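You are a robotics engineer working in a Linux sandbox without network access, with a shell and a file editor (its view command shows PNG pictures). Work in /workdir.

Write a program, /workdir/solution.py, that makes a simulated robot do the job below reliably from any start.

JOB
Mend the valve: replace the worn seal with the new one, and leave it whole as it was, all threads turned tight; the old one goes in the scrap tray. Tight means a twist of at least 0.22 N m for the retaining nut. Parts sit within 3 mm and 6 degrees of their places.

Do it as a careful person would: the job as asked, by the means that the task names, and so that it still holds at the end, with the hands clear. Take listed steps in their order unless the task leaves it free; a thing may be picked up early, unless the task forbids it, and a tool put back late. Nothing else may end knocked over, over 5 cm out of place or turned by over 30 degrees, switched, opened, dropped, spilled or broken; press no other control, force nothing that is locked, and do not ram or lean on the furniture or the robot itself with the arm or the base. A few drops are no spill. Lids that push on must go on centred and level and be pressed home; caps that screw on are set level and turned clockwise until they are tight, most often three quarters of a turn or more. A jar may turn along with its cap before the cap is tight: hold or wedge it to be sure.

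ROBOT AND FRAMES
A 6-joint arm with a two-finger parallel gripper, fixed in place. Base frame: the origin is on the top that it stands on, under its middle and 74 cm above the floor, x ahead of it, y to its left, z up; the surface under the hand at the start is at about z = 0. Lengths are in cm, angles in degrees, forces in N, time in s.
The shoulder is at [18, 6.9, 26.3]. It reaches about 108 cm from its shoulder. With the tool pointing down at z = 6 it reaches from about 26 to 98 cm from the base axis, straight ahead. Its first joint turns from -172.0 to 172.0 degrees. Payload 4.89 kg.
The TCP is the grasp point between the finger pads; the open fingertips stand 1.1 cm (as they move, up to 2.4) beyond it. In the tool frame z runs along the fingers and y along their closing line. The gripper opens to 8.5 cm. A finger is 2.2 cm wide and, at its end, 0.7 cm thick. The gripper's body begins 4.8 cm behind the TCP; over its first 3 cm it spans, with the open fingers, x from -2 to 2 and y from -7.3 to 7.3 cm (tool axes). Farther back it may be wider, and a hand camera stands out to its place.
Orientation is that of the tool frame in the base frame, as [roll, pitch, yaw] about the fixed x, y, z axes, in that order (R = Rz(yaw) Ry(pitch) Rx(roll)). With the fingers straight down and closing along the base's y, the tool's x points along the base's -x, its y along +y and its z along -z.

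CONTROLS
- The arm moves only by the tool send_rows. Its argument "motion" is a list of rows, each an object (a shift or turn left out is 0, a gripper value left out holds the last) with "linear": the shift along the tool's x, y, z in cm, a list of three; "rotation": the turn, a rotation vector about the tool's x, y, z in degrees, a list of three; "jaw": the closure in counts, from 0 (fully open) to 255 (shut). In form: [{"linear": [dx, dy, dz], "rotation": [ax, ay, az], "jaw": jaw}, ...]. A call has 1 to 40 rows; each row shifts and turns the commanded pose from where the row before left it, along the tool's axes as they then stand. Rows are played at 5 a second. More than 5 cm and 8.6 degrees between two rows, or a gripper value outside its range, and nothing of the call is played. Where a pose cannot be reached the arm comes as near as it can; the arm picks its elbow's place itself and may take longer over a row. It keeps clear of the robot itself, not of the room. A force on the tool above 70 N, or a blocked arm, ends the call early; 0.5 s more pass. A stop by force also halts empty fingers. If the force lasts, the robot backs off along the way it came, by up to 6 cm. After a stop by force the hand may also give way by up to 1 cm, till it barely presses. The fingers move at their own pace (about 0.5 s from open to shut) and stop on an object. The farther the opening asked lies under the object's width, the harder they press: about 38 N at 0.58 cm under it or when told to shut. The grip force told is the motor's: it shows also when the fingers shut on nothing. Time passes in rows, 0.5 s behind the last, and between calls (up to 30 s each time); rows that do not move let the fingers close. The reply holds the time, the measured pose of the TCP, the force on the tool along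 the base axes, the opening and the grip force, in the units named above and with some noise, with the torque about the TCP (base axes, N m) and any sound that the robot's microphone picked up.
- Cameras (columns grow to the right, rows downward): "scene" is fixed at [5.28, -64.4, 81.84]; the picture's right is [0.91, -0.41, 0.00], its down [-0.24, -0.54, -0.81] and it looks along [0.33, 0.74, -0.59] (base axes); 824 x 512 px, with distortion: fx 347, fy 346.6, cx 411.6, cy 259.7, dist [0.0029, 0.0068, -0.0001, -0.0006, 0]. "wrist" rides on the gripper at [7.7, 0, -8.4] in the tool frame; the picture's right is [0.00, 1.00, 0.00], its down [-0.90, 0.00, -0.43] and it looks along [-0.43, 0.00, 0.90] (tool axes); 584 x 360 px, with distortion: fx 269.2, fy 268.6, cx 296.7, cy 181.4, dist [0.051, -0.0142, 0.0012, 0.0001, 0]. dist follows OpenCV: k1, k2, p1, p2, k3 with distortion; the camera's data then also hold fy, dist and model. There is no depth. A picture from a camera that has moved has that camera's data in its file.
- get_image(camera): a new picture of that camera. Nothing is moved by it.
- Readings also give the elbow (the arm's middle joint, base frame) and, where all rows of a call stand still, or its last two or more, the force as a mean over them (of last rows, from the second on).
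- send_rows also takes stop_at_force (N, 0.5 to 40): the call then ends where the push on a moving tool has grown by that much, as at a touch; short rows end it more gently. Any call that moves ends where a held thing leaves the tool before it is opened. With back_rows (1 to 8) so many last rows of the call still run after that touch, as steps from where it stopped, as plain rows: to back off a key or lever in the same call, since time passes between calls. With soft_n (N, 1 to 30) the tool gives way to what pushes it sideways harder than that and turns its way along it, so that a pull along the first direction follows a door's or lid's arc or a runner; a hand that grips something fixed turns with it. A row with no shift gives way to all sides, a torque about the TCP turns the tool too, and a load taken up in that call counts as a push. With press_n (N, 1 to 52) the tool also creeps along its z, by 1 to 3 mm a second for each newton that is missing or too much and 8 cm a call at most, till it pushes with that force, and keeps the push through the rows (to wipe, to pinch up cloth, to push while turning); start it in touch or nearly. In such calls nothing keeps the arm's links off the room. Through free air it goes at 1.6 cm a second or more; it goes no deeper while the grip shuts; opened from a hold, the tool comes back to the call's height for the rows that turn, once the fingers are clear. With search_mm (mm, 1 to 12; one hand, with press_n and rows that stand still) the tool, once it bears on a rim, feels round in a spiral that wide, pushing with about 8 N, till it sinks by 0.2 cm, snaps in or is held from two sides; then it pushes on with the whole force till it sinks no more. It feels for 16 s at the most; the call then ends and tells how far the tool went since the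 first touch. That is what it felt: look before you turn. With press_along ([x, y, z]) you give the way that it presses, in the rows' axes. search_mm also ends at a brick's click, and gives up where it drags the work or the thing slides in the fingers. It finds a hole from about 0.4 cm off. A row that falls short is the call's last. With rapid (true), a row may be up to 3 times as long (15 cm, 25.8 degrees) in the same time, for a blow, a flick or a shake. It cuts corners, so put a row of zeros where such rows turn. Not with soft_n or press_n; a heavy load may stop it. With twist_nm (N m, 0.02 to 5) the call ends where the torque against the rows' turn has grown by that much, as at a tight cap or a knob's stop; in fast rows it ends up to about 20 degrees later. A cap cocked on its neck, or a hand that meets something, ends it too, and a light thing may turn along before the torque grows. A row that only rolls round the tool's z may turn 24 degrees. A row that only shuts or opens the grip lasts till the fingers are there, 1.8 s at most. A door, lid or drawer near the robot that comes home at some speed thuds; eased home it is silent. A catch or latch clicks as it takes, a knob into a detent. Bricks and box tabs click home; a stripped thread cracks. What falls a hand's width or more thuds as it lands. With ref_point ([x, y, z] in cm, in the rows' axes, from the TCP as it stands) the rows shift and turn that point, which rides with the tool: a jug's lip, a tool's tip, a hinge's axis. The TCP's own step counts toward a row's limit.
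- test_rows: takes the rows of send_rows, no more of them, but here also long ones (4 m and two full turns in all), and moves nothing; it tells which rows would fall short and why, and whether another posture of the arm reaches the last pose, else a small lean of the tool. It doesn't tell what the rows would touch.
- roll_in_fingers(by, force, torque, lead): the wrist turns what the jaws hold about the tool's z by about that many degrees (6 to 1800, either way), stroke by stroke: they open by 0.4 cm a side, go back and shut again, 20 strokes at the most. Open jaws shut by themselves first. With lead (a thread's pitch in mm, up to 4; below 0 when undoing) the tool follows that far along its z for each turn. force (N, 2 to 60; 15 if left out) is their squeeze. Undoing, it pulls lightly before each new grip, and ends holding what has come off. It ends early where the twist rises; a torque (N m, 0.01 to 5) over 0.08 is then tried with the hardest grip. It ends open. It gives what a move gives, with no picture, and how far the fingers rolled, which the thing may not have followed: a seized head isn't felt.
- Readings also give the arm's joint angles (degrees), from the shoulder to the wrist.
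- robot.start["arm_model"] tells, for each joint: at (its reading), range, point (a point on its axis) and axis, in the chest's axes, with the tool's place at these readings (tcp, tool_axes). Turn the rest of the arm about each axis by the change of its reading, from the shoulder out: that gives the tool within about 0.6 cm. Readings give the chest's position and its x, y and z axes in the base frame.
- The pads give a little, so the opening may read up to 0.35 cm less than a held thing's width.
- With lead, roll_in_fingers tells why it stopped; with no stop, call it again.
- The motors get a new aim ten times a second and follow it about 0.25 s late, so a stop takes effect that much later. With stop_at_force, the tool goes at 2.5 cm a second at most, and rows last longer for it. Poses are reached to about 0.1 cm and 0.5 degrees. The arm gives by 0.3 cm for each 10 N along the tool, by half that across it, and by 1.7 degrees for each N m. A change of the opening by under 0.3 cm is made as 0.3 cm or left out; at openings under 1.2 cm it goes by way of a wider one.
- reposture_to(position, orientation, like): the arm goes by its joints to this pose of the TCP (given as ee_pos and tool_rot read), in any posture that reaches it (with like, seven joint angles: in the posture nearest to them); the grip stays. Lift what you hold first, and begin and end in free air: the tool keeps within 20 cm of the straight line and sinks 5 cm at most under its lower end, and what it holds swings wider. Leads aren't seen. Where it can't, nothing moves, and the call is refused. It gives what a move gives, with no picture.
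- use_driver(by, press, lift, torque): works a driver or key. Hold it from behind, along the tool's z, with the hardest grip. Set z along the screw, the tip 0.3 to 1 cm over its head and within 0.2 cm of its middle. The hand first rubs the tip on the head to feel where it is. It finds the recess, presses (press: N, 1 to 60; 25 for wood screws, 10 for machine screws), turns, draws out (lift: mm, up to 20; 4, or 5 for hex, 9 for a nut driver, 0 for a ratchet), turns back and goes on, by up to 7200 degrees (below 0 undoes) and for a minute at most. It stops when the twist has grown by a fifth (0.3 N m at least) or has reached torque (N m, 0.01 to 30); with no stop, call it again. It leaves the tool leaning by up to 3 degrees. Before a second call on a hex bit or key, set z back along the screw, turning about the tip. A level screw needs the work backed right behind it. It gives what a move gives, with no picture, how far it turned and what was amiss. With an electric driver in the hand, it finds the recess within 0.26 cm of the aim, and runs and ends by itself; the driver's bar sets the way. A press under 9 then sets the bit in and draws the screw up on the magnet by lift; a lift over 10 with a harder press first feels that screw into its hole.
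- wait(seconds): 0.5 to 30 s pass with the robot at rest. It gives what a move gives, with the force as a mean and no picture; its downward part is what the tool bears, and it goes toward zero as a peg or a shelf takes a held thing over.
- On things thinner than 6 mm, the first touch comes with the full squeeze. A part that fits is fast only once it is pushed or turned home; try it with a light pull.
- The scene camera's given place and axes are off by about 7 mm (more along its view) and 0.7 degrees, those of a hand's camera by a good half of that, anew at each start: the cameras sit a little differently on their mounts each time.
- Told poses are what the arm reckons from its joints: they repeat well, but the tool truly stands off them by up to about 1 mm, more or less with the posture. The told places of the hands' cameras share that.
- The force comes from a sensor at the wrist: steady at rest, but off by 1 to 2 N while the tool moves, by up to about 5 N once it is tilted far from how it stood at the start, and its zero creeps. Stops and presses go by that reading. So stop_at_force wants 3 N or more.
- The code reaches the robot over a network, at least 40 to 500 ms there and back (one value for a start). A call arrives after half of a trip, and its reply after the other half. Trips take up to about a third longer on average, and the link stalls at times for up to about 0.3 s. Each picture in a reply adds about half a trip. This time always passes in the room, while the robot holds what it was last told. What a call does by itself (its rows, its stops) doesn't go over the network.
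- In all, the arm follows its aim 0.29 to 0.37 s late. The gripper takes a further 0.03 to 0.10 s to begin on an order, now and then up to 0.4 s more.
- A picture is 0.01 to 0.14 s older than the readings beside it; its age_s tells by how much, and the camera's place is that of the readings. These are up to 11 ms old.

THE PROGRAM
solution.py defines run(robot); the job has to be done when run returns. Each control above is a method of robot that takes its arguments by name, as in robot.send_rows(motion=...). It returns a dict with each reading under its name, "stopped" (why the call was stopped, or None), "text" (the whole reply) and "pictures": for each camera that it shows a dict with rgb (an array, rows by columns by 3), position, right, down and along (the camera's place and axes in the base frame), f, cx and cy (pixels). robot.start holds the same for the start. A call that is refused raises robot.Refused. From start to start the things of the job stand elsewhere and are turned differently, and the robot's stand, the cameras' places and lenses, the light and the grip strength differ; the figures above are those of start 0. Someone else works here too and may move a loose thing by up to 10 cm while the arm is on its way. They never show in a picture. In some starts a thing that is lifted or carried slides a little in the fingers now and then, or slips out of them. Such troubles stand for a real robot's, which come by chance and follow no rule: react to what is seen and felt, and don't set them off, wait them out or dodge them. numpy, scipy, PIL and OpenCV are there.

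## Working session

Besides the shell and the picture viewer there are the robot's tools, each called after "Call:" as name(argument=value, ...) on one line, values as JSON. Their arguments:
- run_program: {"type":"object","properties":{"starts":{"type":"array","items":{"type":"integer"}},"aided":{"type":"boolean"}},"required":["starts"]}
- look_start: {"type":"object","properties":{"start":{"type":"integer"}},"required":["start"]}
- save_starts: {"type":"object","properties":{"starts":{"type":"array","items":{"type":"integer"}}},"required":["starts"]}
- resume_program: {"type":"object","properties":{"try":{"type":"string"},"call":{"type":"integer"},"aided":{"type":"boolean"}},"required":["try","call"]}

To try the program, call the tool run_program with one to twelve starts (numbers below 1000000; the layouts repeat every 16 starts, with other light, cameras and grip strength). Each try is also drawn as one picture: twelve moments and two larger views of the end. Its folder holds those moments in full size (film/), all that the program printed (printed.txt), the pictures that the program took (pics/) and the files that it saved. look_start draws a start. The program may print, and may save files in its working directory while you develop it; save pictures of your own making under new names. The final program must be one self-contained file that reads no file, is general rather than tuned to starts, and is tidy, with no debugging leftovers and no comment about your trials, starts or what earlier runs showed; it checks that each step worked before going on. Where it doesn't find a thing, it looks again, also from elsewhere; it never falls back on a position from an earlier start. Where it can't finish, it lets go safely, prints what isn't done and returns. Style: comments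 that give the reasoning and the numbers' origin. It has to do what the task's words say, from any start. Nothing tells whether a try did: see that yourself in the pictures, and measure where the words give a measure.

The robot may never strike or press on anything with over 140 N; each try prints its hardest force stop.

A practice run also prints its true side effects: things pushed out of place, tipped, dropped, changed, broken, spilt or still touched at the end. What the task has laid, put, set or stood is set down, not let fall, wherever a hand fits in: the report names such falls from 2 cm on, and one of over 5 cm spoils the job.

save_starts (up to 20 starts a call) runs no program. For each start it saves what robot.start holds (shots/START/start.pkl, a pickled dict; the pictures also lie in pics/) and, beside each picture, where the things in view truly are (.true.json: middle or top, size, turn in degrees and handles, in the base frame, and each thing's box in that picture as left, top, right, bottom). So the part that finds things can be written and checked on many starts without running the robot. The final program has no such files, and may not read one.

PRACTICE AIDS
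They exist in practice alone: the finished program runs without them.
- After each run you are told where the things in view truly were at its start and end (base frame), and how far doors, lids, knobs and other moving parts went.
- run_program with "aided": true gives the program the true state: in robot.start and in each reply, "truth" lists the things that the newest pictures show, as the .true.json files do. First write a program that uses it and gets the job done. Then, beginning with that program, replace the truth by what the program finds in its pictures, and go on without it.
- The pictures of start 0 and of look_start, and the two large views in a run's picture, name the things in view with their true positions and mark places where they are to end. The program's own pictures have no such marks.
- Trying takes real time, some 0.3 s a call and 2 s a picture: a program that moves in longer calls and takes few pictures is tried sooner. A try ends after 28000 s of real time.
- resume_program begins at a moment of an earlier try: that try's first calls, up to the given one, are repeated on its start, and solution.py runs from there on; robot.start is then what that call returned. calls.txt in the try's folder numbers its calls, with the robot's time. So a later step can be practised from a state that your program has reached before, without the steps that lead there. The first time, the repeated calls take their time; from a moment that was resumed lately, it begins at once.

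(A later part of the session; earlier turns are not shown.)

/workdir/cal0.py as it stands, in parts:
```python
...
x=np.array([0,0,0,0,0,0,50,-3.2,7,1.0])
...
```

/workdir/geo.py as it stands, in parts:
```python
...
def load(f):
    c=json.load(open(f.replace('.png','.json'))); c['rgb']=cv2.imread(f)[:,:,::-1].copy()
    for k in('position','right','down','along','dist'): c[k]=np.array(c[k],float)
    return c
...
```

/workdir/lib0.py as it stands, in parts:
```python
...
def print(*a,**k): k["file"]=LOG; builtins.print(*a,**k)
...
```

```bash
cd /workdir; head -n 24 runs/014_start5/log.txt | cut -c1-230; echo; for s in 0 1 2 3 7 8 9 10 12 14; do echo "#### $s"; grep -E " (pull|push|touch|on|slide|seat|roll) " runs/014_start$s/log.txt | cut -d' ' -f2,6-30 | cut -c1-170; done | head -150
```

```text
2 go 1.2 [45.06, -13.46, 46.02] F [0.3, 1.0, -1.4] Tz -0.01 w 8.53 0.1   
3 go 2.8 [37.94, -2.33, 45.97] F [0.4, 0.4, -0.4] Tz 0.01 w 8.53 0.1   
5 go 4.2 [37.66, -7.32, 45.98] F [0.0, 1.3, -0.6] Tz 0.0 w 8.53 0.0   
7 go 7.8 [49.57, -9.21, 46.0] F [-0.2, 0.9, -0.2] Tz 0.0 w 8.53 0.1   
9 go 9.8 [49.96, -3.21, 29.98] F [0.2, 0.5, -0.5] Tz 0.0 w 8.53 0.1   
11 go 13.9 [45.03, -2.9, 38.0] F [0.7, 0.8, -1.0] Tz 0.0 w 8.53 0.2   
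13 go 18.5 [50.02, -3.18, 27.04] F [0.1, 0.8, -0.1] Tz 0.01 w 8.53 0.0   
15 go 21.3 [43.88, -14.26, 23.48] F [1.3, 0.2, -1.8] Tz 0.09 w 8.53 0.2   
17 go 24.5 [47.06, -3.02, 26.97] F [0.4, 0.3, -0.7] Tz 0.01 w 8.53 0.1   
=== off flush button
19 go 25.4 [50.01, -3.17, 26.98] F [0.0, 1.4, -0.6] Tz 0.01 w 6.91 0.2   
20 go 28.4 [49.97, -3.2, 21.74] F [0.0, 0.7, 0.0] Tz 0.01 w 6.91 0.1   
22 jaw 30.2 [49.98, -3.17, 21.79] F [0.33, 1.14, 0.52] Tz 0.02 w 4.37 37.6   
23 pull 31.4 [49.98, -3.17, 21.79] F [1.33, 0.49, -5.49] Tz 0.02 w 4.37 38.0 ([0.0, -0.0, -1.8], 0, 0.0)  
24 pull 32.7 [49.98, -3.17, 21.79] F [1.64, 0.27, -11.99] Tz 0.01 w 4.37 38.3 ([0.0, -0.0, -1.8], 0, 0.0)  
25 pull 34.0 [49.99, -3.19, 22.49] F [-0.04, 1.38, -0.45] Tz 0.0 w 4.37 38.0 ([0.0, -0.0, -1.8], 0, 0.0) ['heard: pop'] 
26 lift 35.3 [49.97, -3.2, 23.92] F [0.0, 0.9, -1.4] Tz -0.01 w 4.37 37.8 ([0.0, 0.0, -1.8], 0, 0.0)  
28 go 36.2 [50.01, -3.19, 27.03] F [0.6, 0.8, -1.0] Tz 0.01 w 4.37 37.7 ([-0.0, -0.0, -1.7], 0, 0.0)  
29 carry 38.1 [34.01, -2.19, 26.99] F [0.8, 0.5, -0.6] Tz 0.02 w 4.37 37.7 ([-0.0, -0.0, -1.8], 0, 0.0)  
30 carry 40.1 [33.91, -2.22, 4.98] F [-0.1, 0.7, -1.1] Tz 0.01 w 4.37 37.8 ([-0.0, -0.1, -1.8], 0, 0.0)  
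32 set 43.1 [33.94, -2.22, 4.29] F [0.5, 0.7, 0.2] Tz 0.01 w 4.37 37.7 ([0.1, -0.1, -1.8], 0, 0.0)  
33 jaw 44.6 [33.94, -2.21, 4.28] F [0.47, 0.8, 0.32] Tz 0.01 w 6.39 0.0   
34 go 45.9 [33.95, -2.19, 10.28] F [0.6, 0.5, -0.8] Tz 0.01 w 6.39 0.0   
36 go 47.7 [33.88, -2.21, 28.94] F [0.5, 0.4, -0.9] Tz 0.0 w 6.39 0.0   

#### 0
pull 21.82] F [0.93, -0.5, -3.96] Tz -0.05 w 4.28 37.2 ([-0.0, -0.0, -1.8], 0, -45.0)  
pull 21.82] F [1.05, -0.68, -10.76] Tz -0.05 w 4.28 37.8 ([-0.0, -0.0, -1.8], 0, -44.0)  
pull 22.53] F [-0.43, 0.47, 0.01] Tz -0.01 w 4.28 37.4 ([-0.0, -0.0, -1.8], 0, -44.0) ['heard: pop'] 
set 3.16] F [0.4, 0.2, 1.8] Tz 0.01 w 4.24 36.7 ([-0.1, -0.0, -1.9], 0, -41.0)  stopped in row 10: the force on the tool
roll 18.33] F [-0.2, 0.03, 0.2] Tz -0.01 w 6.96 0.0  ['fingers rolled: -860.0'] 
roll 18.72] F [0.2, 0.49, -0.1] Tz -0.01 w 6.84 0.1  ['fingers rolled: -720.0'] 
roll 19.59] F [0.4, 0.2, -0.2] Tz -0.02 w 4.64 37.2  ['fingers rolled: -720.0'] it has come off its thread and is still held
set 2.71] F [0.4, 0.4, 0.4] Tz 0.01 w 4.64 37.7 ([0.0, -0.0, -1.3], 1, 99.0)  stopped in row 10: the force on the tool
set 2.44] F [-0.9, 1.0, -0.8] Tz -0.16 w 5.76 37.4 ([0.3, 0.3, -0.6], 0, -45.0)  stopped in row 11: the force on the tool
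set 3.42] F [-0.3, 1.0, -0.7] Tz -0.15 w 5.32 36.0 ([0.3, 0.3, -0.8], 0, -41.0)  stopped in row 11: the force on the tool
pull 10.01] F [-0.64, 1.96, -9.52] Tz -0.19 w 3.56 37.8 ([0.7, 0.6, -2.3], 0, -45.0)  
set 3.77] F [-0.7, 1.1, -1.6] Tz -0.18 w 2.24 37.9 ([0.9, 0.8, -2.6], 1, -38.0)  stopped in row 9: the force on the tool
on
on 20.64] F [-4.6, 4.62, 12.39] Tz -0.08 w 3.48 18.7 ([0.9, 0.7, -2.6], 6, 53.0)  
slide 10.18] F [-4.85, 5.9, 14.84] Tz -0.09 w 3.48 37.1 ([0.8, 0.7, -2.6], 5, 53.0)  
seat 8.39] F [-1.1, 2.1, -1.4] Tz -0.2 w 3.48 37.0 ([0.8, 0.6, -2.6], 0, 53.0)  stopped in row 12: the force on the tool
on
#### 1
pull 21.83] F [3.34, -2.25, -2.52] Tz 0.0 w 4.35 37.5 ([-0.1, 0.0, -1.8], 0, 0.0)  
pull 21.83] F [5.53, -2.38, -9.97] Tz 0.01 w 4.33 37.6 ([-0.1, 0.0, -1.8], 0, 0.0)  
pull 21.83] F [7.01, -2.54, -15.06] Tz 0.01 w 4.33 37.3 ([-0.1, 0.0, -1.8], 0, 0.0)  
pull 22.77] F [1.96, -1.38, 0.53] Tz -0.01 w 4.33 38.2 ([-0.0, -0.0, -1.9], 0, 0.0) ['heard: pop'] 
set 3.1] F [-0.4, -0.2, -0.4] Tz 0.0 w 4.33 37.2 ([-0.1, 0.1, -1.8], 0, 0.0)  stopped in row 11: the force on the tool
roll 18.35] F [0.54, -0.44, -0.07] Tz -0.01 w 7.04 0.1  ['fingers rolled: -850.0'] 
roll 18.8] F [0.26, -0.53, 0.49] Tz -0.02 w 6.85 0.2  ['fingers rolled: -720.0'] 
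roll 19.7] F [0.8, 0.0, -0.5] Tz -0.02 w 4.63 37.3  ['fingers rolled: -730.0'] it has come off its thread and is still held
#### 2
pull 21.8] F [0.91, 0.23, -4.89] Tz 0.01 w 4.31 39.8 ([-0.0, 0.0, -1.8], 0, 0.0)  
pull 21.8] F [1.54, 0.1, -13.92] Tz 0.02 w 4.31 39.7 ([-0.0, 0.0, -1.8], 0, 0.0)  
pull 22.52] F [0.25, 0.07, -0.69] Tz -0.04 w 4.31 39.5 ([0.0, 0.0, -1.8], 0, 0.0) ['heard: pop'] 
set 3.0] F [-0.1, 0.3, -0.8] Tz -0.01 w 4.31 39.6 ([-0.1, -0.0, -1.7], 0, 0.0)  stopped in row 10: the force on the tool
roll 18.46] F [0.15, -0.07, -0.18] Tz 0.0 w 7.03 0.0  ['fingers rolled: -850.0'] 
roll 18.88] F [0.34, 0.22, -0.31] Tz -0.02 w 6.83 0.2  ['fingers rolled: -730.0'] 
roll 19.8] F [0.1, 0.7, -0.4] Tz -0.01 w 4.65 39.4  ['fingers rolled: -720.0'] it has come off its thread and is still held
set 2.87] F [0.4, 0.0, 0.9] Tz 0.0 w 4.65 39.0 ([-0.0, 0.0, -1.5], 0, 132.0)  stopped in row 9: the force on the tool
set 2.41] F [-1.2, -1.7, 2.9] Tz -0.07 w 5.6 39.2 ([0.1, 0.2, -0.6], 0, -3.0)  stopped in row 11: the force on the tool
pull 10.13] F [-1.12, -1.68, -6.54] Tz -0.09 w 3.47 39.6 ([0.1, 0.6, -2.4], 0, 0.0)  
set 3.97] F [-1.4, -2.2, 4.4] Tz -0.08 w 2.24 39.5 ([0.1, 0.6, -2.7], 3, 0.0)  stopped in row 8: the force on the tool
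on
on 20.36] F [-1.93, -1.24, 14.14] Tz -0.05 w 3.53 13.2 ([0.2, 0.6, -2.2], 2, -125.0)  
slide 9.96] F [-1.32, -2.81, 14.22] Tz -0.06 w 3.47 37.6 ([0.2, 0.6, -2.2], 3, -125.0)  
seat 7.98] F [0.5, -4.5, 2.5] Tz -0.15 w 3.47 37.6 ([0.2, 0.7, -2.2], 1, -125.0)  stopped in row 13: the force on the tool
on
on 20.41] F [-1.08, -1.56, 1.96] Tz -0.05 w 5.24 39.6 ([0.1, 0.2, -0.8], 0, 1.0)  
seat 10.02] F [-0.6, -1.5, 2.6] Tz -0.03 w 5.24 39.5 ([0.1, 0.2, -0.8], 0, 1.0)  stopped in row 28: the force on the tool
on
on 19.51] F [-1.15, -1.65, 2.58] Tz -0.06 w 5.6 39.3 ([0.1, 0.2, -0.7], 0, -3.0)  
seat 14.3] F [-0.8, -1.7, 3.5] Tz -0.03 w 5.6 40.2 ([0.0, 0.1, -0.7], 0, -3.0)  stopped in row 15: the force on the tool
on
touch 19.05] F [0.3, 0.2, 0.9] Tz 0.0 w 4.76 38.9 ([-0.1, -0.0, -1.2], 0, 134.0)  stopped in row 25: the force on the tool
roll 18.62] F [0.52, 0.34, -0.19] Tz 0.01 w 7.03 0.0 ([0.0, 0.0, -1.3], 0, 146.0) ['fingers rolled: 1070.0'] 
roll 18.25] F [0.27, 0.28, 0.05] Tz -0.01 w 7.0 0.0 ([-0.0, 0.0, -1.4], 0, -32.0) ['fingers rolled: 900.0'] 
roll 18.21] F [0.25, 0.18, 0.04] Tz -0.01 w 6.97 0.0 ([0.0, 0.0, -1.5], 0, 132.0) ['fingers rolled: 181.0'] the twist at the wrist rose to
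on
touch 21.78] F [0.3, 0.5, 0.3] Tz 0.03 w 4.31 39.9 ([0.0, 0.0, -1.7], 0, -1.0)  stopped in row 17: the force on the tool
push 21.77] F [-0.92, 0.43, 5.04] Tz 0.03 w 4.31 40.1 ([0.0, 0.0, -1.7], 0, -1.0)  
push 21.76] F [-2.41, 0.62, 10.0] Tz 0.03 w 4.31 39.8 ([0.0, 0.0, -1.7], 0, -1.0)  
push 21.75] F [-3.79, 0.79, 14.89] Tz 0.04 w 4.31 40.1 ([0.0, 0.0, -1.6], 0, -1.0)  
push 21.74] F [-5.12, 0.85, 19.69] Tz 0.03 w 4.31 40.3 ([0.1, 0.0, -1.6], 0, -1.0)  
push 21.62] F [-5.79, 0.54, 22.52] Tz 0.05 w 4.31 39.9 ([0.1, 0.0, -1.6], 0, -1.0) ['heard: snap'] 
push 21.62] F [-7.03, 0.57, 27.59] Tz 0.06 w 4.31 39.6 ([0.1, 0.0, -1.6], 0, -1.0)  
push 21.61] F [-8.07, 0.64, 32.26] Tz 0.11 w 4.31 40.0 ([0.1, 0.0, -1.6], 0, -1.0)  
push 21.41] F [-7.35, 0.43, 33.46] Tz 0.13 w 4.28 39.0 ([-0.0, 0.0, -1.4], 0, -4.0)  
push 21.21] F [-6.93, 0.58, 31.47] Tz 0.1 w 4.23 38.0 ([-0.1, -0.0, -1.2], 0, -5.0)  
push 21.12] F [-5.04, 0.06, 31.69] Tz 0.1 w 4.23 37.4 ([-0.1, -0.0, -1.1], 0, -6.0)  
push 20.9] F [-4.63, 1.71, 32.25] Tz 0.08 w 4.23 37.2 ([-0.1, -0.0, -0.9], 0, -6.0)  
push 20.68] F [-3.79, 3.35, 32.15] Tz 0.09 w 4.2 36.6 ([-0.1, -0.0, -0.7], 0, -6.0)  
#### 3
pull 21.79] F [4.35, 2.55, -4.83] Tz 0.01 w 4.35 35.5 ([-0.0, -0.1, -1.8], 0, 0.0)  
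pull 21.79] F [6.39, 1.92, -12.12] Tz 0.0 w 4.35 35.6 ([-0.0, -0.1, -1.8], 0, 0.0)  
pull 22.54] F [2.28, 1.78, -1.89] Tz -0.01 w 4.35 35.4 ([-0.0, -0.0, -1.8], 0, 0.0) ['heard: pop'] 
set 3.01] F [0.0, 0.0, 0.0] Tz 0.02 w 4.35 35.9 ([-0.1, 0.0, -1.7], 0, 0.0)  stopped in row 11: the force on the tool
roll 18.4] F [0.18, -0.34, 0.26] Tz -0.02 w 7.08 0.1  ['fingers rolled: -860.0'] 
roll 18.78] F [0.04, 0.05, 0.42] Tz 0.01 w 7.08 0.1  ['fingers rolled: -720.0'] 
roll 19.64] F [0.1, 0.6, -0.1] Tz 0.0 w 4.76 35.5  ['fingers rolled: -720.0'] it has come off its thread and is still held
#### 7
pull 21.74] F [2.17, 0.19, -5.25] Tz 0.01 w 4.36 40.0 ([-0.0, -0.0, -1.7], 0, 0.0)  
pull 22.26] F [1.46, 0.17, -7.49] Tz 0.0 w 4.36 39.8 ([-0.0, -0.0, -1.7], 0, 0.0) ['heard: pop'] 
set 2.98] F [0.3, 0.2, 1.5] Tz 0.01 w 4.36 39.8 ([0.0, -0.1, -1.7], 0, 0.0)  stopped in row 11: the force on the tool
roll 18.28] F [1.07, 0.26, 0.13] Tz 0.01 w 7.04 0.0  ['fingers rolled: -681.0'] 
roll 18.63] F [0.78, 0.27, 0.19] Tz 0.03 w 6.84 0.2  ['fingers rolled: -710.0'] 
roll 19.1] F [0.19, 0.03, 0.06] Tz 0.04 w 6.84 0.1  ['fingers rolled: -730.0'] 
go 21.67] F [13.7, -1.0, -25.4] Tz 0.3 w 1.16 39.3 ([0.1, 0.2, -8.1], 0, 4.0)  stopped in row 2: the force on the tool
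carry 21.89] F [10.9, 2.7, -20.8] Tz 0.46 w 1.16 40.1 ([0.2, 0.7, -8.3], 0, 4.0)  stopped in row 3: the force on the tool
carry 21.43] F [-0.7, 1.0, 3.6] Tz 0.23 w 1.16 40.4 ([0.4, 1.3, -7.8], 0, 4.0)  stopped in row 3: the force on the tool
set 21.44] F [11.6, 1.7, -21.2] Tz 0.29 w 1.16 39.7 ([0.4, 1.2, -7.8], 0, 4.0)  stopped in row 2: the force on the tool
go 10.42] F [1.4, -2.4, 1.5] Tz 0.3 w 7.76 0.1   stopped in row 7: the force on the tool changed by as much
go 21.47] F [-4.9, 4.2, 32.5] Tz 0.53 w 1.16 39.8 ([0.1, 0.5, -12.3], 0, 0.0)  stopped in row 2: the force on the tool
carry 21.45] F [0.5, 0.1, 0.4] Tz 0.35 w 1.16 39.9 ([0.1, 0.5, -12.2], 0, 0.0)  stopped in row 3: the force on the tool
carry 21.39] F [-1.5, 0.2, 4.4] Tz 0.32 w 1.16 39.6 ([0.1, 0.6, -12.2], 0, 0.0)  stopped in row 3: the force on the tool
set 21.39] F [0.5, -0.6, 0.6] Tz 0.09 w 1.16 40.0 ([0.1, 0.6, -12.2], 0, 0.0)  stopped in row 2: the force on the tool
go 9.49] F [7.4, -3.8, 0.1] Tz 0.15 w 6.16 3.0   stopped in row 4: the force on the tool changed by as much
pull 11.01] F [25.21, -14.6, -21.35] Tz -0.39 w 4.96 33.1 ([1.0, 2.8, -5.2], 0, 0.0)  
lift 13.19] F [-15.8, -27.7, -20.3] Tz 0.56 w 0.0 29.7 ([1.9, 4.0, -7.4], 0, 0.0)  stopped in row 7: the force on the tool
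go 13.91] F [-1.2, -16.3, 8.6] Tz 0.41 w 0.0 29.7 ([2.0, 4.8, -8.1], 0, 0.0)  stopped in row 3: the force on the tool
#### 8
pull 21.78] F [1.47, 0.18, -4.83] Tz -0.01 w 4.28 36.1 ([-0.0, 0.0, -1.8], 0, 0.0)  
pull 21.79] F [1.63, 0.19, -11.4] Tz 0.0 w 4.28 36.6 ([-0.0, 0.0, -1.8], 0, 0.0)  
pull 22.52] F [-0.02, -0.18, -0.66] Tz -0.01 w 4.28 36.1 ([-0.0, 0.0, -1.8], 0, 0.0) ['heard: pop'] 
set 3.07] F [0.3, -0.4, 1.3] Tz -0.02 w 4.28 36.6 ([0.0, 0.0, -1.8], 0, 0.0)  stopped in row 10: the force on the tool
roll 18.28] F [0.05, -0.13, -0.04] Tz -0.01 w 6.97 0.2  ['fingers rolled: -860.0'] 
roll 18.73] F [-0.22, 0.04, -0.11] Tz 0.0 w 6.97 0.1  ['fingers rolled: -720.0'] 
roll 19.65] F [-0.1, -0.5, -0.4] Tz -0.01 w 4.62 36.9  ['fingers rolled: -720.0'] it has come off its thread and is still held
set 2.73] F [0.3, -0.5, 1.4] Tz -0.01 w 4.62 37.1 ([0.1, 0.1, -1.3], 1, 142.0)  stopped in row 10: the force on the tool
set 2.48] F [1.1, 0.3, 0.8] Tz 0.08 w 5.71 36.7 ([0.1, 0.5, -0.7], 0, 0.0)  stopped in row 10: the force on the tool
set 3.5] F [1.2, 0.2, 0.9] Tz 0.09 w 5.3 35.3 ([0.1, 0.4, -0.9], 0, 0.0)  stopped in row 11: the force on the tool
pull 9.95] F [0.47, 0.73, -9.02] Tz 0.08 w 3.57 36.6 ([0.1, 0.8, -2.1], 0, 0.0)  
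set 3.85] F [1.5, 0.2, 0.0] Tz 0.15 w 2.24 35.1 ([0.2, 0.9, -2.7], 1, 4.0)  stopped in row 9: the force on the tool
on
on 20.34] F [-0.37, 2.75, 14.98] Tz 0.13 w 3.57 21.2 ([0.1, 0.7, -2.2], 0, -92.0)  
slide 9.85] F [-0.2, 2.59, 15.12] Tz 0.15 w 3.57 35.8 ([0.1, 0.7, -2.2], 0, -92.0)  
seat 8.07] F [0.5, 0.7, 1.0] Tz 0.06 w 3.57 35.7 ([0.1, 0.7, -2.3], 0, -92.0)  stopped in row 13: the force on the tool
on
on 20.44] F [0.98, 0.08, -0.18] Tz 0.04 w 5.27 37.0 ([0.0, 0.4, -0.8], 0, 3.0)  
seat 10.02] F [1.3, 0.5, 0.9] Tz 0.09 w 5.27 37.0 ([0.0, 0.4, -0.8], 0, 3.0)  stopped in row 28: the force on the tool
on
on 19.5] F [1.03, -0.03, 0.1] Tz 0.08 w 5.71 36.5 ([0.0, 0.3, -0.7], 0, 1.0)  
seat 14.28] F [1.5, 0.0, 1.1] Tz 0.12 w 5.71 36.6 ([0.1, 0.4, -0.7], 0, 1.0)  stopped in row 15: the force on the tool
on
touch 18.92] F [-1.9, 2.3, -2.0] Tz 0.0 w 4.76 36.9 ([-0.2, -0.0, -1.1], 0, 142.0)  stopped in row 26: the force on the tool
roll 18.64] F [-0.03, 0.04, 0.23] Tz 0.02 w 7.07 0.0 ([0.0, 0.0, -1.3], 0, 163.0) ['fingers rolled: 1060.0'] 
roll 18.3] F [0.11, -0.17, 0.35] Tz -0.01 w 7.04 0.1 ([-0.0, 0.0, -1.5], 0, -16.0) ['fingers rolled: 900.0'] 
roll 18.26] F [0.1, 0.11, 0.24] Tz -0.02 w 7.07 0.0 ([-0.0, 0.0, -1.6], 0, 139.0) ['fingers rolled: 210.0'] the twist at the wrist rose to
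on
touch 21.76] F [0.0, 0.2, 1.2] Tz 0.01 w 4.28 36.9 ([-0.0, -0.0, -1.7], 0, 1.0)  stopped in row 18: the force on the tool
push 21.75] F [-0.69, 0.25, 5.05] Tz 0.01 w 4.28 36.3 ([-0.0, -0.0, -1.6], 0, 1.0)  
push 21.74] F [-2.04, -0.14, 9.55] Tz 0.0 w 4.28 37.1 ([-0.0, -0.0, -1.6], 0, 1.0)  
push 21.73] F [-3.88, -0.33, 14.43] Tz 0.0 w 4.28 36.1 ([-0.0, -0.0, -1.6], 0, 1.0)  
push 21.64] F [-6.14, -1.07, 17.3] Tz -0.01 w 4.28 36.9 ([-0.0, 0.0, -1.6], 0, 1.0) ['heard: snap'] 
push 21.64] F [-6.22, -0.68, 21.38] Tz -0.01 w 4.28 36.4 ([-0.0, 0.0, -1.6], 0, 1.0)  
push 21.64] F [-7.44, -0.8, 25.91] Tz -0.02 w 4.28 37.3 ([-0.0, 0.0, -1.6], 0, 1.0)  
push 21.63] F [-9.04, -0.92, 30.62] Tz -0.06 w 4.28 36.9 ([-0.0, 0.0, -1.6], 0, 1.0)  
push 21.58] F [-9.89, -0.85, 34.01] Tz -0.06 w 4.25 36.8 ([-0.0, 0.0, -1.6], 0, 1.0)  
push 21.43] F [-9.04, -0.71, 34.32] Tz -0.05 w 4.25 36.7 ([-0.1, 0.0, -1.4], 0, 1.0)  
push 21.24] F [-7.44, 0.06, 34.77] Tz -0.07 w 4.25 36.8 ([-0.1, 0.0, -1.2], 0, 2.0)  
push 21.09] F [-4.98, -1.49, 35.08] Tz -0.07 w 4.25 36.2 ([-0.1, -0.0, -1.1], 0, 2.0)  
push 20.88] F [-4.91, -1.63, 35.34] Tz -0.06 w 4.25 36.6 ([-0.1, -0.0, -0.9], 0, 2.0)  
#### 9
pull 21.77] F [0.81, 0.04, -5.34] Tz 0.03 w 4.32 31.7 ([-0.0, 0.0, -1.8], 0, 0.0)  
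pull 21.77] F [1.05, 0.11, -12.14] Tz 0.03 w 4.32 31.4 ([-0.0, 0.0, -1.8], 0, 0.0)  
pull 22.5] F [-0.26, 0.4, -3.18] Tz -0.03 w 4.32 32.0 ([-0.1, 0.0, -1.8], 0, 0.0) ['heard: pop'] 
set 2.99] F [-0.3, 0.0, -0.8] Tz 0.0 w 4.32 31.7 ([-0.0, -0.0, -1.7], 0, 0.0)  stopped in row 10: the force on the tool
roll 18.46] F [0.1, 0.25, 0.11] Tz 0.0 w 7.0 0.1  ['fingers rolled: -850.0'] 
roll 18.86] F [0.41, 0.16, -0.16] Tz -0.01 w 6.96 0.0  ['fingers rolled: -720.0'] 
roll 19.77] F [0.4, 0.1, -0.5] Tz -0.01 w 4.65 32.1  ['fingers rolled: -720.0'] it has come off its thread and is still held
set 2.84] F [0.3, 0.3, -0.1] Tz 0.02 w 4.65 32.0 ([0.0, 0.0, -1.4], 0, 124.0)  stopped in row 10: the force on the tool
set 2.46] F [-4.4, 0.2, 0.1] Tz -0.42 w 5.61 31.9 ([0.2, 0.4, -0.7], 1, 0.0)  stopped in row 11: the force on the tool
set 3.47] F [-4.4, -0.2, 0.0] Tz -0.46 w 5.25 31.8 ([0.1, 0.4, -0.9], 0, 0.0)  stopped in row 11: the force on the tool
pull 9.98] F [-4.87, 0.57, -8.73] Tz -0.48 w 3.46 31.4 ([0.2, 0.7, -2.3], 0, 0.0)  
```

```bash
cd /workdir; ls runs/014_start5; sed -n 28,38p runs/014_start5/calls.txt | cut -c1-400; cat runs/014_start5/printed.txt | head; echo; sed -n 1,6p runs/014_start6/calls.txt | cut -c1-300; cat runs/014_start6/log.txt | cut -c1-300
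```

```text
calls.txt
film
film.png
log.txt
meta.json
pics
printed.txt
solution.py
28 36.2 s send_rows
29 38.1 s send_rows
30 40.1 s send_rows
31 40.2 s get_image
32 43.1 s send_rows
33 44.6 s send_rows
34 45.9 s send_rows
35 46.0 s get_image
36 47.7 s send_rows
37 49.3 s send_rows
38 53.8 s send_rows

1 0.1 s get_image
2 1.4 s send_rows
3 3.8 s send_rows
2 go 1.4 [21.93, 55.73, 46.03] F [-0.2, 0.0, 0.0] Tz -0.01 w 8.53 0.1   
3 go 3.8 [19.67, 37.02, 45.98] F [-0.1, 0.1, 0.1] Tz -0.01 w 8.53 0.1  ['out of reach, approached as far as the arm can: row 8 (row 8: the arm would meet the robot'] 
```

```bash
cd /workdir; for s in 10 12; do echo "#### $s"; grep -E " (pull|push|touch|on|slide|seat|roll|set) " runs/014_start$s/log.txt | cut -d' ' -f2,4-30 | cut -c1-190; done | head -90; grep -h MOVED runs/014*/log.txt
```

```text
#### 10
pull [40.2, -30.58, 21.83] F [-2.41, -1.83, -4.04] Tz 0.03 w 4.36 37.6 ([0.0, 0.1, -1.8], 0, -45.0)  
pull [40.2, -30.58, 21.83] F [-1.47, -3.19, -9.46] Tz 0.03 w 4.36 37.6 ([0.0, 0.1, -1.8], 0, -45.0)  
pull [40.24, -30.56, 22.48] F [-1.74, -1.03, -1.75] Tz -0.01 w 4.36 38.2 ([-0.0, 0.1, -1.8], 0, -45.0) ['heard: pop'] 
set [29.65, -18.54, 3.02] F [0.6, -0.2, -0.1] Tz 0.01 w 4.36 37.8 ([-0.0, 0.0, -1.7], 0, -45.0)  stopped in row 10: the force on the tool
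roll [40.16, -30.57, 18.49] F [0.42, -0.06, -0.61] Tz -0.01 w 7.1 0.1  ['fingers rolled: -850.0'] 
roll [40.18, -30.6, 18.85] F [0.25, 0.13, 0.01] Tz 0.01 w 7.1 0.0  ['fingers rolled: -720.0'] 
roll [40.19, -30.55, 19.77] F [0.4, 0.0, -0.2] Tz 0.01 w 4.75 37.4  ['fingers rolled: -720.0'] it has come off its thread and is still held
set [22.52, -28.39, 2.85] F [0.7, -0.7, 0.3] Tz 0.03 w 4.75 37.0 ([-0.0, -0.0, -1.5], 1, 81.0)  stopped in row 9: the force on the tool
set [25.69, -40.63, 2.49] F [1.4, -1.7, 1.3] Tz 0.23 w 5.71 37.6 ([0.3, 0.1, -0.7], 0, -45.0)  stopped in row 11: the force on the tool
set [32.78, -50.53, 3.53] F [0.5, -1.5, 1.1] Tz 0.15 w 5.31 37.9 ([0.3, 0.1, -0.9], 0, -45.0)  stopped in row 11: the force on the tool
pull [39.49, -30.81, 10.01] F [0.89, -0.84, -10.62] Tz 0.11 w 3.56 37.3 ([0.7, 0.3, -2.2], 0, -45.0)  
set [61.97, -51.58, 3.67] F [0.5, -1.5, 1.3] Tz 0.14 w 2.21 37.4 ([0.7, 0.4, -2.5], 0, -49.0)  stopped in row 10: the force on the tool
on seal
on [39.52, -30.88, 20.0] F [1.1, 2.19, 15.62] Tz 0.19 w 3.6 22.1 ([0.7, 0.3, -2.3], 0, 173.0)  
slide [39.5, -30.89, 9.51] F [1.33, 0.41, 15.78] Tz 0.18 w 3.6 36.9 ([0.7, 0.3, -2.2], 1, 173.0)  
seat [39.5, -30.89, 8.05] F [0.8, -0.4, 1.2] Tz 0.14 w 3.6 37.3 ([0.7, 0.3, -2.3], 0, 173.0)  stopped in row 11: the force on the tool
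on
on [39.92, -30.67, 20.47] F [0.67, -1.54, -0.23] Tz 0.2 w 5.31 37.7 ([0.4, 0.2, -0.9], 0, -46.0)  
seat [39.89, -30.67, 10.04] F [1.4, -1.4, 0.5] Tz 0.2 w 5.31 37.4 ([0.4, 0.2, -0.8], 0, -46.0)  stopped in row 28: the force on the tool
on
on [39.95, -30.63, 19.62] F [0.4, -0.85, -0.19] Tz 0.16 w 5.68 36.5 ([0.2, 0.1, -0.7], 0, -48.0)  
seat [39.89, -30.64, 14.32] F [0.7, -1.4, 1.3] Tz 0.17 w 5.68 35.8 ([0.3, 0.1, -0.7], 0, -48.0)  stopped in row 15: the force on the tool
on nut
touch [40.15, -30.54, 18.96] F [-3.5, -1.4, 1.5] Tz 0.01 w 4.79 37.7 ([0.1, 0.0, -1.2], 0, 81.0)  stopped in row 26: the force on the tool
roll [40.16, -30.56, 18.43] F [0.95, 0.14, 0.29] Tz 0.02 w 7.1 0.0 ([0.0, 0.1, -1.1], 0, 93.0) ['fingers rolled: 1070.0'] 
roll [40.17, -30.53, 18.07] F [0.49, -0.04, -0.11] Tz 0.02 w 7.1 0.0 ([0.0, 0.0, -1.3], 0, -87.0) ['fingers rolled: 900.0'] 
roll [40.19, -30.54, 18.09] F [0.58, -0.27, -0.19] Tz 0.01 w 7.03 0.0 ([0.0, 0.0, -1.3], 0, 86.0) ['fingers rolled: 185.0'] the twist at the wrist rose to
on button
touch [40.17, -30.54, 21.79] F [0.2, 0.4, 0.3] Tz 0.02 w 4.36 37.7 ([0.0, -0.1, -1.7], 0, -45.0)  stopped in row 18: the force on the tool
push [40.17, -30.55, 21.78] F [-0.33, 1.24, 4.54] Tz 0.03 w 4.36 37.6 ([0.0, -0.1, -1.7], 0, -45.0)  
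push [40.16, -30.56, 21.77] F [-1.24, 2.44, 9.58] Tz 0.02 w 4.36 38.1 ([0.0, -0.0, -1.7], 0, -45.0)  
push [40.16, -30.56, 21.76] F [-1.99, 3.84, 14.68] Tz 0.01 w 4.36 38.0 ([0.0, -0.0, -1.7], 0, -45.0)  
push [40.14, -30.54, 21.66] F [-3.23, 5.14, 19.16] Tz 0.02 w 4.36 37.9 ([0.1, 0.0, -1.7], 0, -45.0) ['heard: snap'] 
push [40.14, -30.54, 21.66] F [-6.58, 4.59, 23.49] Tz 0.02 w 4.36 37.6 ([0.1, 0.0, -1.7], 0, -45.0)  
push [40.14, -30.54, 21.66] F [-7.47, 5.61, 28.79] Tz 0.02 w 4.36 37.8 ([0.1, 0.0, -1.7], 0, -45.0)  
push [40.14, -30.54, 21.66] F [-8.13, 6.69, 33.58] Tz 0.03 w 4.36 37.5 ([0.1, 0.0, -1.7], 0, -45.0)  
push [40.18, -30.56, 21.5] F [-7.14, 6.03, 35.15] Tz 0.08 w 4.36 37.9 ([0.0, 0.1, -1.5], 0, -45.0)  
push [40.2, -30.58, 21.34] F [-4.14, 7.07, 35.69] Tz 0.07 w 4.36 37.7 ([0.0, 0.1, -1.3], 0, -45.0)  
push [40.22, -30.6, 21.16] F [-3.54, 4.62, 35.91] Tz 0.06 w 4.36 37.8 ([-0.0, 0.1, -1.2], 0, -46.0)  
push [40.26, -30.64, 20.94] F [-3.64, 4.06, 35.59] Tz 0.07 w 4.36 37.5 ([-0.1, 0.1, -0.9], 0, -46.0)  
push [40.27, -30.65, 20.78] F [-3.55, 3.96, 35.49] Tz 0.07 w 4.36 37.2 ([-0.1, 0.1, -0.8], 0, -46.0)  
#### 12
pull [59.98, -8.23, 21.81] F [1.15, -0.05, -4.78] Tz -0.01 w 4.32 42.4 ([0.0, 0.0, -1.8], 0, 0.0)  
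pull [59.98, -8.23, 21.81] F [1.24, -0.1, -11.64] Tz -0.02 w 4.32 42.7 ([0.0, 0.0, -1.8], 0, 0.0)  
pull [59.98, -8.21, 22.51] F [-0.03, 0.59, -2.53] Tz -0.02 w 4.32 42.8 ([0.0, 0.0, -1.8], 0, 0.0) ['heard: pop'] 
set [44.01, -7.21, 3.04] F [0.8, 0.5, 0.5] Tz -0.01 w 4.32 42.4 ([-0.0, 0.0, -1.7], 0, 0.0)  stopped in row 10: the force on the tool
roll [59.95, -8.2, 18.48] F [-0.08, 0.18, -0.13] Tz 0.01 w 6.97 0.0  ['fingers rolled: -860.0'] 
roll [59.98, -8.2, 18.85] F [0.18, 0.3, -0.39] Tz -0.01 w 6.92 0.0  ['fingers rolled: -720.0'] 
roll [59.97, -8.21, 19.66] F [0.2, 1.1, -0.2] Tz -0.01 w 4.63 42.6  ['fingers rolled: -720.0'] it has come off its thread and is still held
set [46.06, -19.21, 2.75] F [-0.4, 1.1, 1.7] Tz -0.01 w 4.63 42.2 ([0.0, 0.0, -1.4], 0, 146.0)  stopped in row 10: the force on the tool
set [56.85, -25.47, 2.47] F [-2.7, 0.6, -1.7] Tz -0.31 w 5.77 42.4 ([0.1, 0.3, -0.7], 0, 0.0)  stopped in row 10: the force on the tool
set [68.82, -27.53, 3.49] F [-1.9, -0.2, -1.4] Tz -0.21 w 5.36 42.6 ([0.3, 0.3, -0.9], 0, 0.0)  stopped in row 11: the force on the tool
pull [59.54, -8.9, 9.97] F [-2.95, 0.62, -10.95] Tz -0.2 w 3.59 42.7 ([0.5, 0.7, -2.3], 0, 0.0)  
set [78.42, -19.74, 3.8] F [-2.4, 0.0, -1.4] Tz -0.23 w 2.55 42.6 ([0.5, 0.6, -2.6], 0, 5.0)  stopped in row 9: the force on the tool
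on seal
on [59.6, -8.85, 19.98] F [-3.39, 1.72, 10.19] Tz -0.22 w 3.59 18.4 ([0.4, 0.5, -2.2], 2, 151.0)  
slide [59.57, -8.86, 9.58] F [-2.97, 1.76, 11.07] Tz -0.18 w 3.59 41.1 ([0.4, 0.7, -2.2], 2, 151.0)  
seat [59.61, -8.85, 7.97] F [-2.9, 1.2, -1.9] Tz -0.34 w 3.56 40.1 ([0.4, 0.7, -2.2], 0, 151.0)  stopped in row 12: the force on the tool
on
on [59.89, -8.47, 20.57] F [-2.52, 0.72, -2.75] Tz -0.24 w 5.36 42.7 ([0.2, 0.3, -0.9], 0, 0.0)  
seat [59.87, -8.49, 10.1] F [-2.0, 0.6, -1.0] Tz -0.21 w 5.36 42.2 ([0.2, 0.3, -0.9], 0, 0.0)  stopped in row 28: the force on the tool
on
on [59.76, -8.63, 19.43] F [-2.49, 0.17, -2.52] Tz -0.23 w 5.77 42.5 ([0.2, 0.3, -0.7], 0, 1.0)  
seat [59.81, -8.64, 14.27] F [-2.1, 0.2, -2.1] Tz -0.21 w 5.77 42.0 ([0.2, 0.3, -0.7], 0, 1.0)  stopped in row 15: the force on the tool
on nut
touch [60.13, -8.24, 18.93] F [0.2, 0.2, 0.8] Tz 0.02 w 4.76 42.3 ([-0.1, 0.0, -1.1], 0, 146.0)  stopped in row 25: the force on the tool
roll [59.91, -8.21, 18.41] F [0.43, 0.53, -0.02] Tz 0.0 w 7.05 0.1 ([0.1, 0.0, -1.1], 0, 157.0) ['fingers rolled: 1070.0'] 
roll [59.99, -8.22, 18.1] F [-0.14, 0.51, -0.22] Tz 0.02 w 7.05 0.1 ([0.0, 0.0, -1.3], 0, -22.0) ['fingers rolled: 900.0'] 
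roll [60.0, -8.22, 18.1] F [0.07, 1.03, -0.3] Tz 0.0 w 7.05 0.1 ([0.0, 0.0, -1.4], 0, 142.0) ['fingers rolled: 181.0'] the twist at the wrist rose to
on button
touch [59.99, -8.19, 21.78] F [0.7, 0.6, 0.6] Tz 0.03 w 4.32 42.6 ([0.0, -0.0, -1.7], 0, 1.0)  stopped in row 18: the force on the tool
push [60.01, -8.2, 21.77] F [-0.08, 0.83, 4.42] Tz 0.02 w 4.32 43.0 ([-0.0, 0.0, -1.7], 0, 1.0)  
push [60.02, -8.21, 21.76] F [-1.65, 1.41, 9.29] Tz 0.02 w 4.32 42.2 ([-0.0, 0.0, -1.7], 0, 1.0)  
push [60.02, -8.19, 21.75] F [-1.13, 0.22, 13.66] Tz 0.02 w 4.32 42.8 ([-0.0, -0.0, -1.6], 0, 1.0)  
push [60.03, -8.2, 21.75] F [-4.47, 2.21, 19.03] Tz 0.02 w 4.32 42.8 ([-0.0, 0.0, -1.6], 0, 1.0)  
push [59.96, -8.21, 21.66] F [-4.54, 1.72, 21.8] Tz 0.02 w 4.32 42.6 ([0.0, 0.0, -1.7], 0, 1.0) ['heard: snap'] 
push [59.96, -8.21, 21.66] F [-6.25, 3.45, 26.39] Tz 0.01 w 4.32 42.9 ([0.0, 0.0, -1.7], 0, 1.0)  
push [59.96, -8.21, 21.66] F [-7.51, 3.95, 31.05] Tz -0.03 w 4.32 42.7 ([0.0, 0.0, -1.7], 0, 1.0)  
push [60.01, -8.22, 21.46] F [-7.57, 3.68, 32.54] Tz -0.08 w 4.29 41.5 ([-0.0, 0.0, -1.5], 0, 3.0)  
push [60.07, -8.24, 21.32] F [-4.94, 2.47, 32.01] Tz -0.05 w 4.24 40.7 ([-0.1, 0.0, -1.3], 0, 5.0)  
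push [60.08, -8.24, 21.14] F [-4.78, 3.05, 32.32] Tz -0.04 w 4.24 39.7 ([-0.1, 0.0, -1.1], 0, 5.0)  
push [60.1, -8.25, 20.97] F [-4.7, 3.34, 32.35] Tz -0.03 w 4.24 40.1 ([-0.1, 0.1, -1.0], 0, 6.0)  
push [60.12, -8.24, 20.74] F [-4.18, 3.04, 32.38] Tz -0.04 w 4.21 40.2 ([-0.1, 0.0, -0.7], 0, 6.0)  
MOVED piston [69.  -2.2  0. ] [60.2 -5.9  0. ]
```

```bash
cd /workdir; cat geo.py sheet.py cal0.py; python3 - <<'E'
import json,glob
m=json.load(open('runs/014_start8/meta.json'))
f=sorted(glob.glob('runs/014_start8/pics/*wrist.png'))
print(len(m),len(f),f[:3])
print([ (i,x['tag']) for i,x in enumerate(m)])
print(m[0]['truth'])
E
```

```text
import numpy as np, cv2, json
from scipy.spatial.transform import Rotation as Rot
def load(f):
    c=json.load(open(f.replace('.png','.json'))); c['rgb']=cv2.imread(f)[:,:,::-1].copy()
    for k in('position','right','down','along','dist'): c[k]=np.array(c[k],float)
    return c
def pose(c,m=np.zeros(6)):
    A=np.stack([c['right'],c['down'],c['along']],1); U,_,Vt=np.linalg.svd(A); A=U@Vt
    return c['position']+A@m[:3], A@Rot.from_rotvec(np.radians(m[3:])).as_matrix()
def proj(c,P,m=np.zeros(6)):
    p,A=pose(c,m); q=(np.asarray(P,float)-p)@A
    x=q[...,0]/q[...,2];y=q[...,1]/q[...,2];r=x*x+y*y;k1,k2,p1,p2,k3=c['dist']
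    s=1+r*(k1+r*(k2+r*k3))
    return np.stack([c['f']*(x*s+2*p1*x*y+p2*(r+2*x*x))+c['cx'],c['fy']*(y*s+p1*(r+2*y*y)+2*p2*x*y)+c['cy']],-1)
def rect(c,ctr,half,z,res=0.05,m=np.zeros(6)):
    g=np.arange(-half,half,res); X,Y=np.meshgrid(ctr[0]+g,ctr[1]-g)
    uv=proj(c,np.stack([X,Y,0*X+z],-1),m).astype(np.float32)
    return cv2.remap(c['rgb'],uv[...,0],uv[...,1],cv2.INTER_CUBIC)
import sys
from PIL import Image
def sheet(files,out,cols,scale=1.0,crop=None):
    ims=[Image.open(f).convert('RGB') for f in files]
    if crop: ims=[i.crop(crop) for i in ims]
    w,h=ims[0].size; w=int(w*scale);h=int(h*scale)
    rows=(len(ims)+cols-1)//cols
    S=Image.new('RGB',(w*cols,h*rows))
    for k,i in enumerate(ims): S.paste(i.resize((w,h),Image.LANCZOS),((k%cols)*w,(k//cols)*h))
    S.save(out)
if __name__=='__main__':
    sheet(sys.argv[4:],sys.argv[1],int(sys.argv[2]),float(sys.argv[3]))
from geo import *
import glob
from scipy.optimize import least_squares
from scipy.ndimage import map_coordinates
fs=['runs/003_start4/pics/029_wrist.png','runs/003_start4/pics/050_wrist.png','runs/002_start4/pics/017_wrist.png','runs/009_start4/pics/214_wrist.png','runs/009_start4/pics/217_wrist.png','runs/002_start4/pics/000_wrist.png','runs/002_start4/pics/013_wrist.png','runs/011_start4/pics/281_wrist.png']+sorted(glob.glob('runs/004_start4/pics/*wrist.png'))[2:]
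C=[load(f) for f in fs]
for c in C:
    l=cv2.cvtColor(cv2.GaussianBlur(c['rgb'].astype(np.float32)/255,(0,0),0.7),cv2.COLOR_RGB2Lab); c['lab']=l*[0.3,2,2]
t=np.linspace(-5.5,5.5,16)
def model(x,c):
    P=[];T=[]
    for d in ([1,0],[0,1],[-1,0],[0,-1]):
        d=np.array(d+[0.]);e=np.array([-d[1],d[0],0]);V=np.array([x[6],x[7],0])
        if (c['position']-[50,-3.2,0])@d>7.5: continue
        P.append(V+d*x[8]+t[:,None]*e+[0,0,x[9]]);T.append(np.tile(e,(len(t),1)))
    return np.vstack(P),np.vstack(T)
x=np.array([0,0,0,0,0,0,50,-3.2,7,1.0])
for k in (12,8,5,3,3,2):
    obs=[]
    for c in C:
        P,T=model(x,c);uv=proj(c,P,x[:6]);tt=proj(c,P+0.01*T,x[:6])-uv;n=tt[:,::-1]*[1,-1]/np.linalg.norm(tt,axis=1)[:,None]
        s=np.arange(-k-1,k+1.01,0.25);q=uv[:,None]+s[None,:,None]*n[:,None]
        I=np.stack([map_coordinates(c['lab'][...,j],[q[...,1],q[...,0]],order=1) for j in range(3)],-1)
        e=np.linalg.norm(I[:,8:]-I[:,:-8],axis=-1);b=e.argmax(1);ok=(e.max(1)>6)&(uv[:,0]>5)&(uv[:,0]<578)&(uv[:,1]>5)&(uv[:,1]<354)&(b>0)&(b<e.shape[1]-1)
        obs.append((uv+s[4:-4][b][:,None]*n,n,ok))
    def res(y):
        r=[((proj(c,model(y,c)[0],y[:6])-o)*n).sum(1)[ok] for c,(o,n,ok) in zip(C,obs)]
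        return np.concatenate(r+[y[:3]/0.3,y[3:6]/0.3])
    r=least_squares(res,x,loss='cauchy',f_scale=max(k/4,0.5));x=r.x;print(k,x.round(3),np.median(abs(r.fun)),len(r.fun))
np.save('m4.npy',x)
56 57 ['runs/014_start8/pics/000_wrist.png', 'runs/014_start8/pics/004_wrist.png', 'runs/014_start8/pics/006_wrist.png']
[(0, 'over'), (1, 'over'), (2, 'over'), (3, 'cal'), (4, 'cal'), (5, 'cal'), (6, 'cal'), (7, 'cal'), (8, 'at flush button'), (9, 'lifted flush button'), (10, 'hand flush button'), (11, 'set flush button'), (12, 'at retaining nut'), (13, 'lifted retaining nut'), (14, 'hand retaining nut'), (15, 'set retaining nut'), (16, 'at float'), (17, 'lifted float'), (18, 'hand float'), (19, 'set float'), (20, 'at piston'), (21, 'lifted piston'), (22, 'hand piston'), (23, 'set piston'), (24, 'at worn seal'), (25, 'lifted worn seal'), (26, 'tray'), (27, 'hand worn seal'), (28, 'set worn seal'), (29, 'find new seal'), (30, 'pre new seal'), (31, 'grip new seal'), (32, 'above new seal'), (33, 'put new seal'), (34, 'find piston'), (35, 'pre piston'), (36, 'pre piston'), (37, 'grip piston'), (38, 'above piston'), (39, 'put piston'), (40, 'find float'), (41, 'pre float'), (42, 'grip float'), (43, 'above float'), (44, 'put float'), (45, 'find retaining nut'), (46, 'pre retaining nut'), (47, 'grip retaining nut'), (48, 'above retaining nut'), (49, 'put retaining nut'), (50, 'find flush button'), (51, 'pre flush button'), (52, 'grip flush button'), (53, 'above flush button'), (54, 'put flush button'), (55, 'end')]
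[{'name': 'new seal', 'centre': [74.3, 20.4, 0.8], 'size': [5.8, 5.8, 1.6], 'yaw': -92.0, 'tilt': 0, 'foot_top_z': [0.0, 1.6]}, {'name': 'piston', 'centre': [60.0, 16.8, 9.2], 'size': [5.8, 5.8, 5.2], 'yaw': 0.0, 'tilt': 0, 'foot_top_z': [6.6, 11.8]}, {'name': 'float', 'centre': [60.0, 16.8, 13.6], 'size': [5.8, 5.8, 3.6], 'yaw': 0.0, 'tilt': 0, 'foot_top_z': [11.8, 15.4]}, {'name': 'retaining nut', 'centre': [60.0, 16.8, 16.7], 'size': [4.8, 4.8, 2.7], 'yaw': 0.0, 'tilt': 0, 'foot_top_z': [15.4, 18.1]}, {'name': 'flush button', 'centre': [60.0, 16.8, 20.0], 'size': [4.4, 4.4, 2.5], 'yaw': 0.0, 'tilt': 0, 'foot_top_z': [18.8, 21.3]}, {'name': 'worn seal', 'centre': [60.0, 16.8, 5.8], 'size': [5.8, 5.8, 1.6], 'yaw': 0.0, 'tilt': 0, 'foot_top_z': [5.0, 6.6]}, {'name': 'valve scrap', 'top': [77.9, 6.2, 0.4], 'size': [10.4, 10.4], 'yaw': 88.0}]
```

```bash
cd /workdir; cat > solution.py <<'E'
def run(robot):
    print(robot.start['text'])
E
```

```text
(no output)
```

Call:
resume_program(try="014_start5", call=32, aided=true)

```text
start 5: the program ran to its end; ended at 43 s after 0 calls; force stops 0; side effects: valve button is still touched; picture: runs/015_start5/film.png
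truly, at the start (base frame, cm): new seal middle [67.9, -8.6, 0.8], turned -121.0 degrees; piston middle [50.0, -3.2, 9.2], turned 0.0 degrees; float middle [50.0, -3.2, 13.6], turned 0.0 degrees; retaining nut middle [50.0, -3.2, 16.7], turned 0.0 degrees; flush button middle [50.0, -3.2, 20.0], turned 0.0 degrees; worn seal middle [50.0, -3.2, 5.8], turned 0.0 degrees; valve scrap top [83.8, -6.3, 0.4], turned -2.0 degrees
truly, at the end (base frame, cm): new seal middle [67.9, -8.6, 0.8], turned -121.0 degrees; piston middle [50.0, -3.2, 9.2], turned 0.0 degrees; float middle [50.0, -3.2, 13.6], turned 0.0 degrees; retaining nut middle [50.0, -3.2, 16.7], turned 0.0 degrees; flush button middle [34.0, -2.3, 2.5], turned 0.0 degrees; worn seal middle [50.0, -3.2, 5.8], turned 0.0 degrees; valve scrap top [83.8, -6.3, 0.4], turned -2.0 degrees; leaflet middle [45.1, 22.9, 13.3], turned -4.0 degrees
clock: 43.1
ee_pos: [33.92, -2.22, 4.28]
tool_rot: [179.9, 0.0, 175.9]
contact_force: [0.5, 0.7, 0.2]
ft_torque: [-0.09, 0.07, 0.01]
grip_width: 4.37
grip_force: 37.3
joint angles: [-33.2, 14.3, 0.0, 159.7, 173.9, 89.9, -29.1]
elbow: [15.2, -5.19, 67.49]
joints allow a turn about the tool's z of: [0.0, -140.0]
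chest position: [0.02, -0.0, 26.28]
chest axes: [[1.0, 0.0, 0.0], [0.0, 1.0, 0.0], [0.0, 0.0, 1.0]]
```

```bash
cd /workdir; f=($(ls runs/014_start8/pics/*wrist.png)); python3 sheet.py v/a.png 4 0.8 ${f[1]} ${f[3]} ${f[4]} ${f[5]} ${f[6]} ${f[7]} ${f[8]} ${f[10]} ${f[12]} ${f[14]} ${f[16]} ${f[18]} ${f[20]} ${f[22]} ${f[24]} ${f[26]}; python3 sheet.py v/b.png 4 0.8 ${f[27]} ${f[30]} ${f[31]} ${f[32]} ${f[33]} ${f[35]} ${f[37]} ${f[39]} ${f[41]} ${f[44]} ${f[46]} ${f[47]} ${f[49]} ${f[51]} ${f[52]} ${f[54]}
```

```text
(no output)
```

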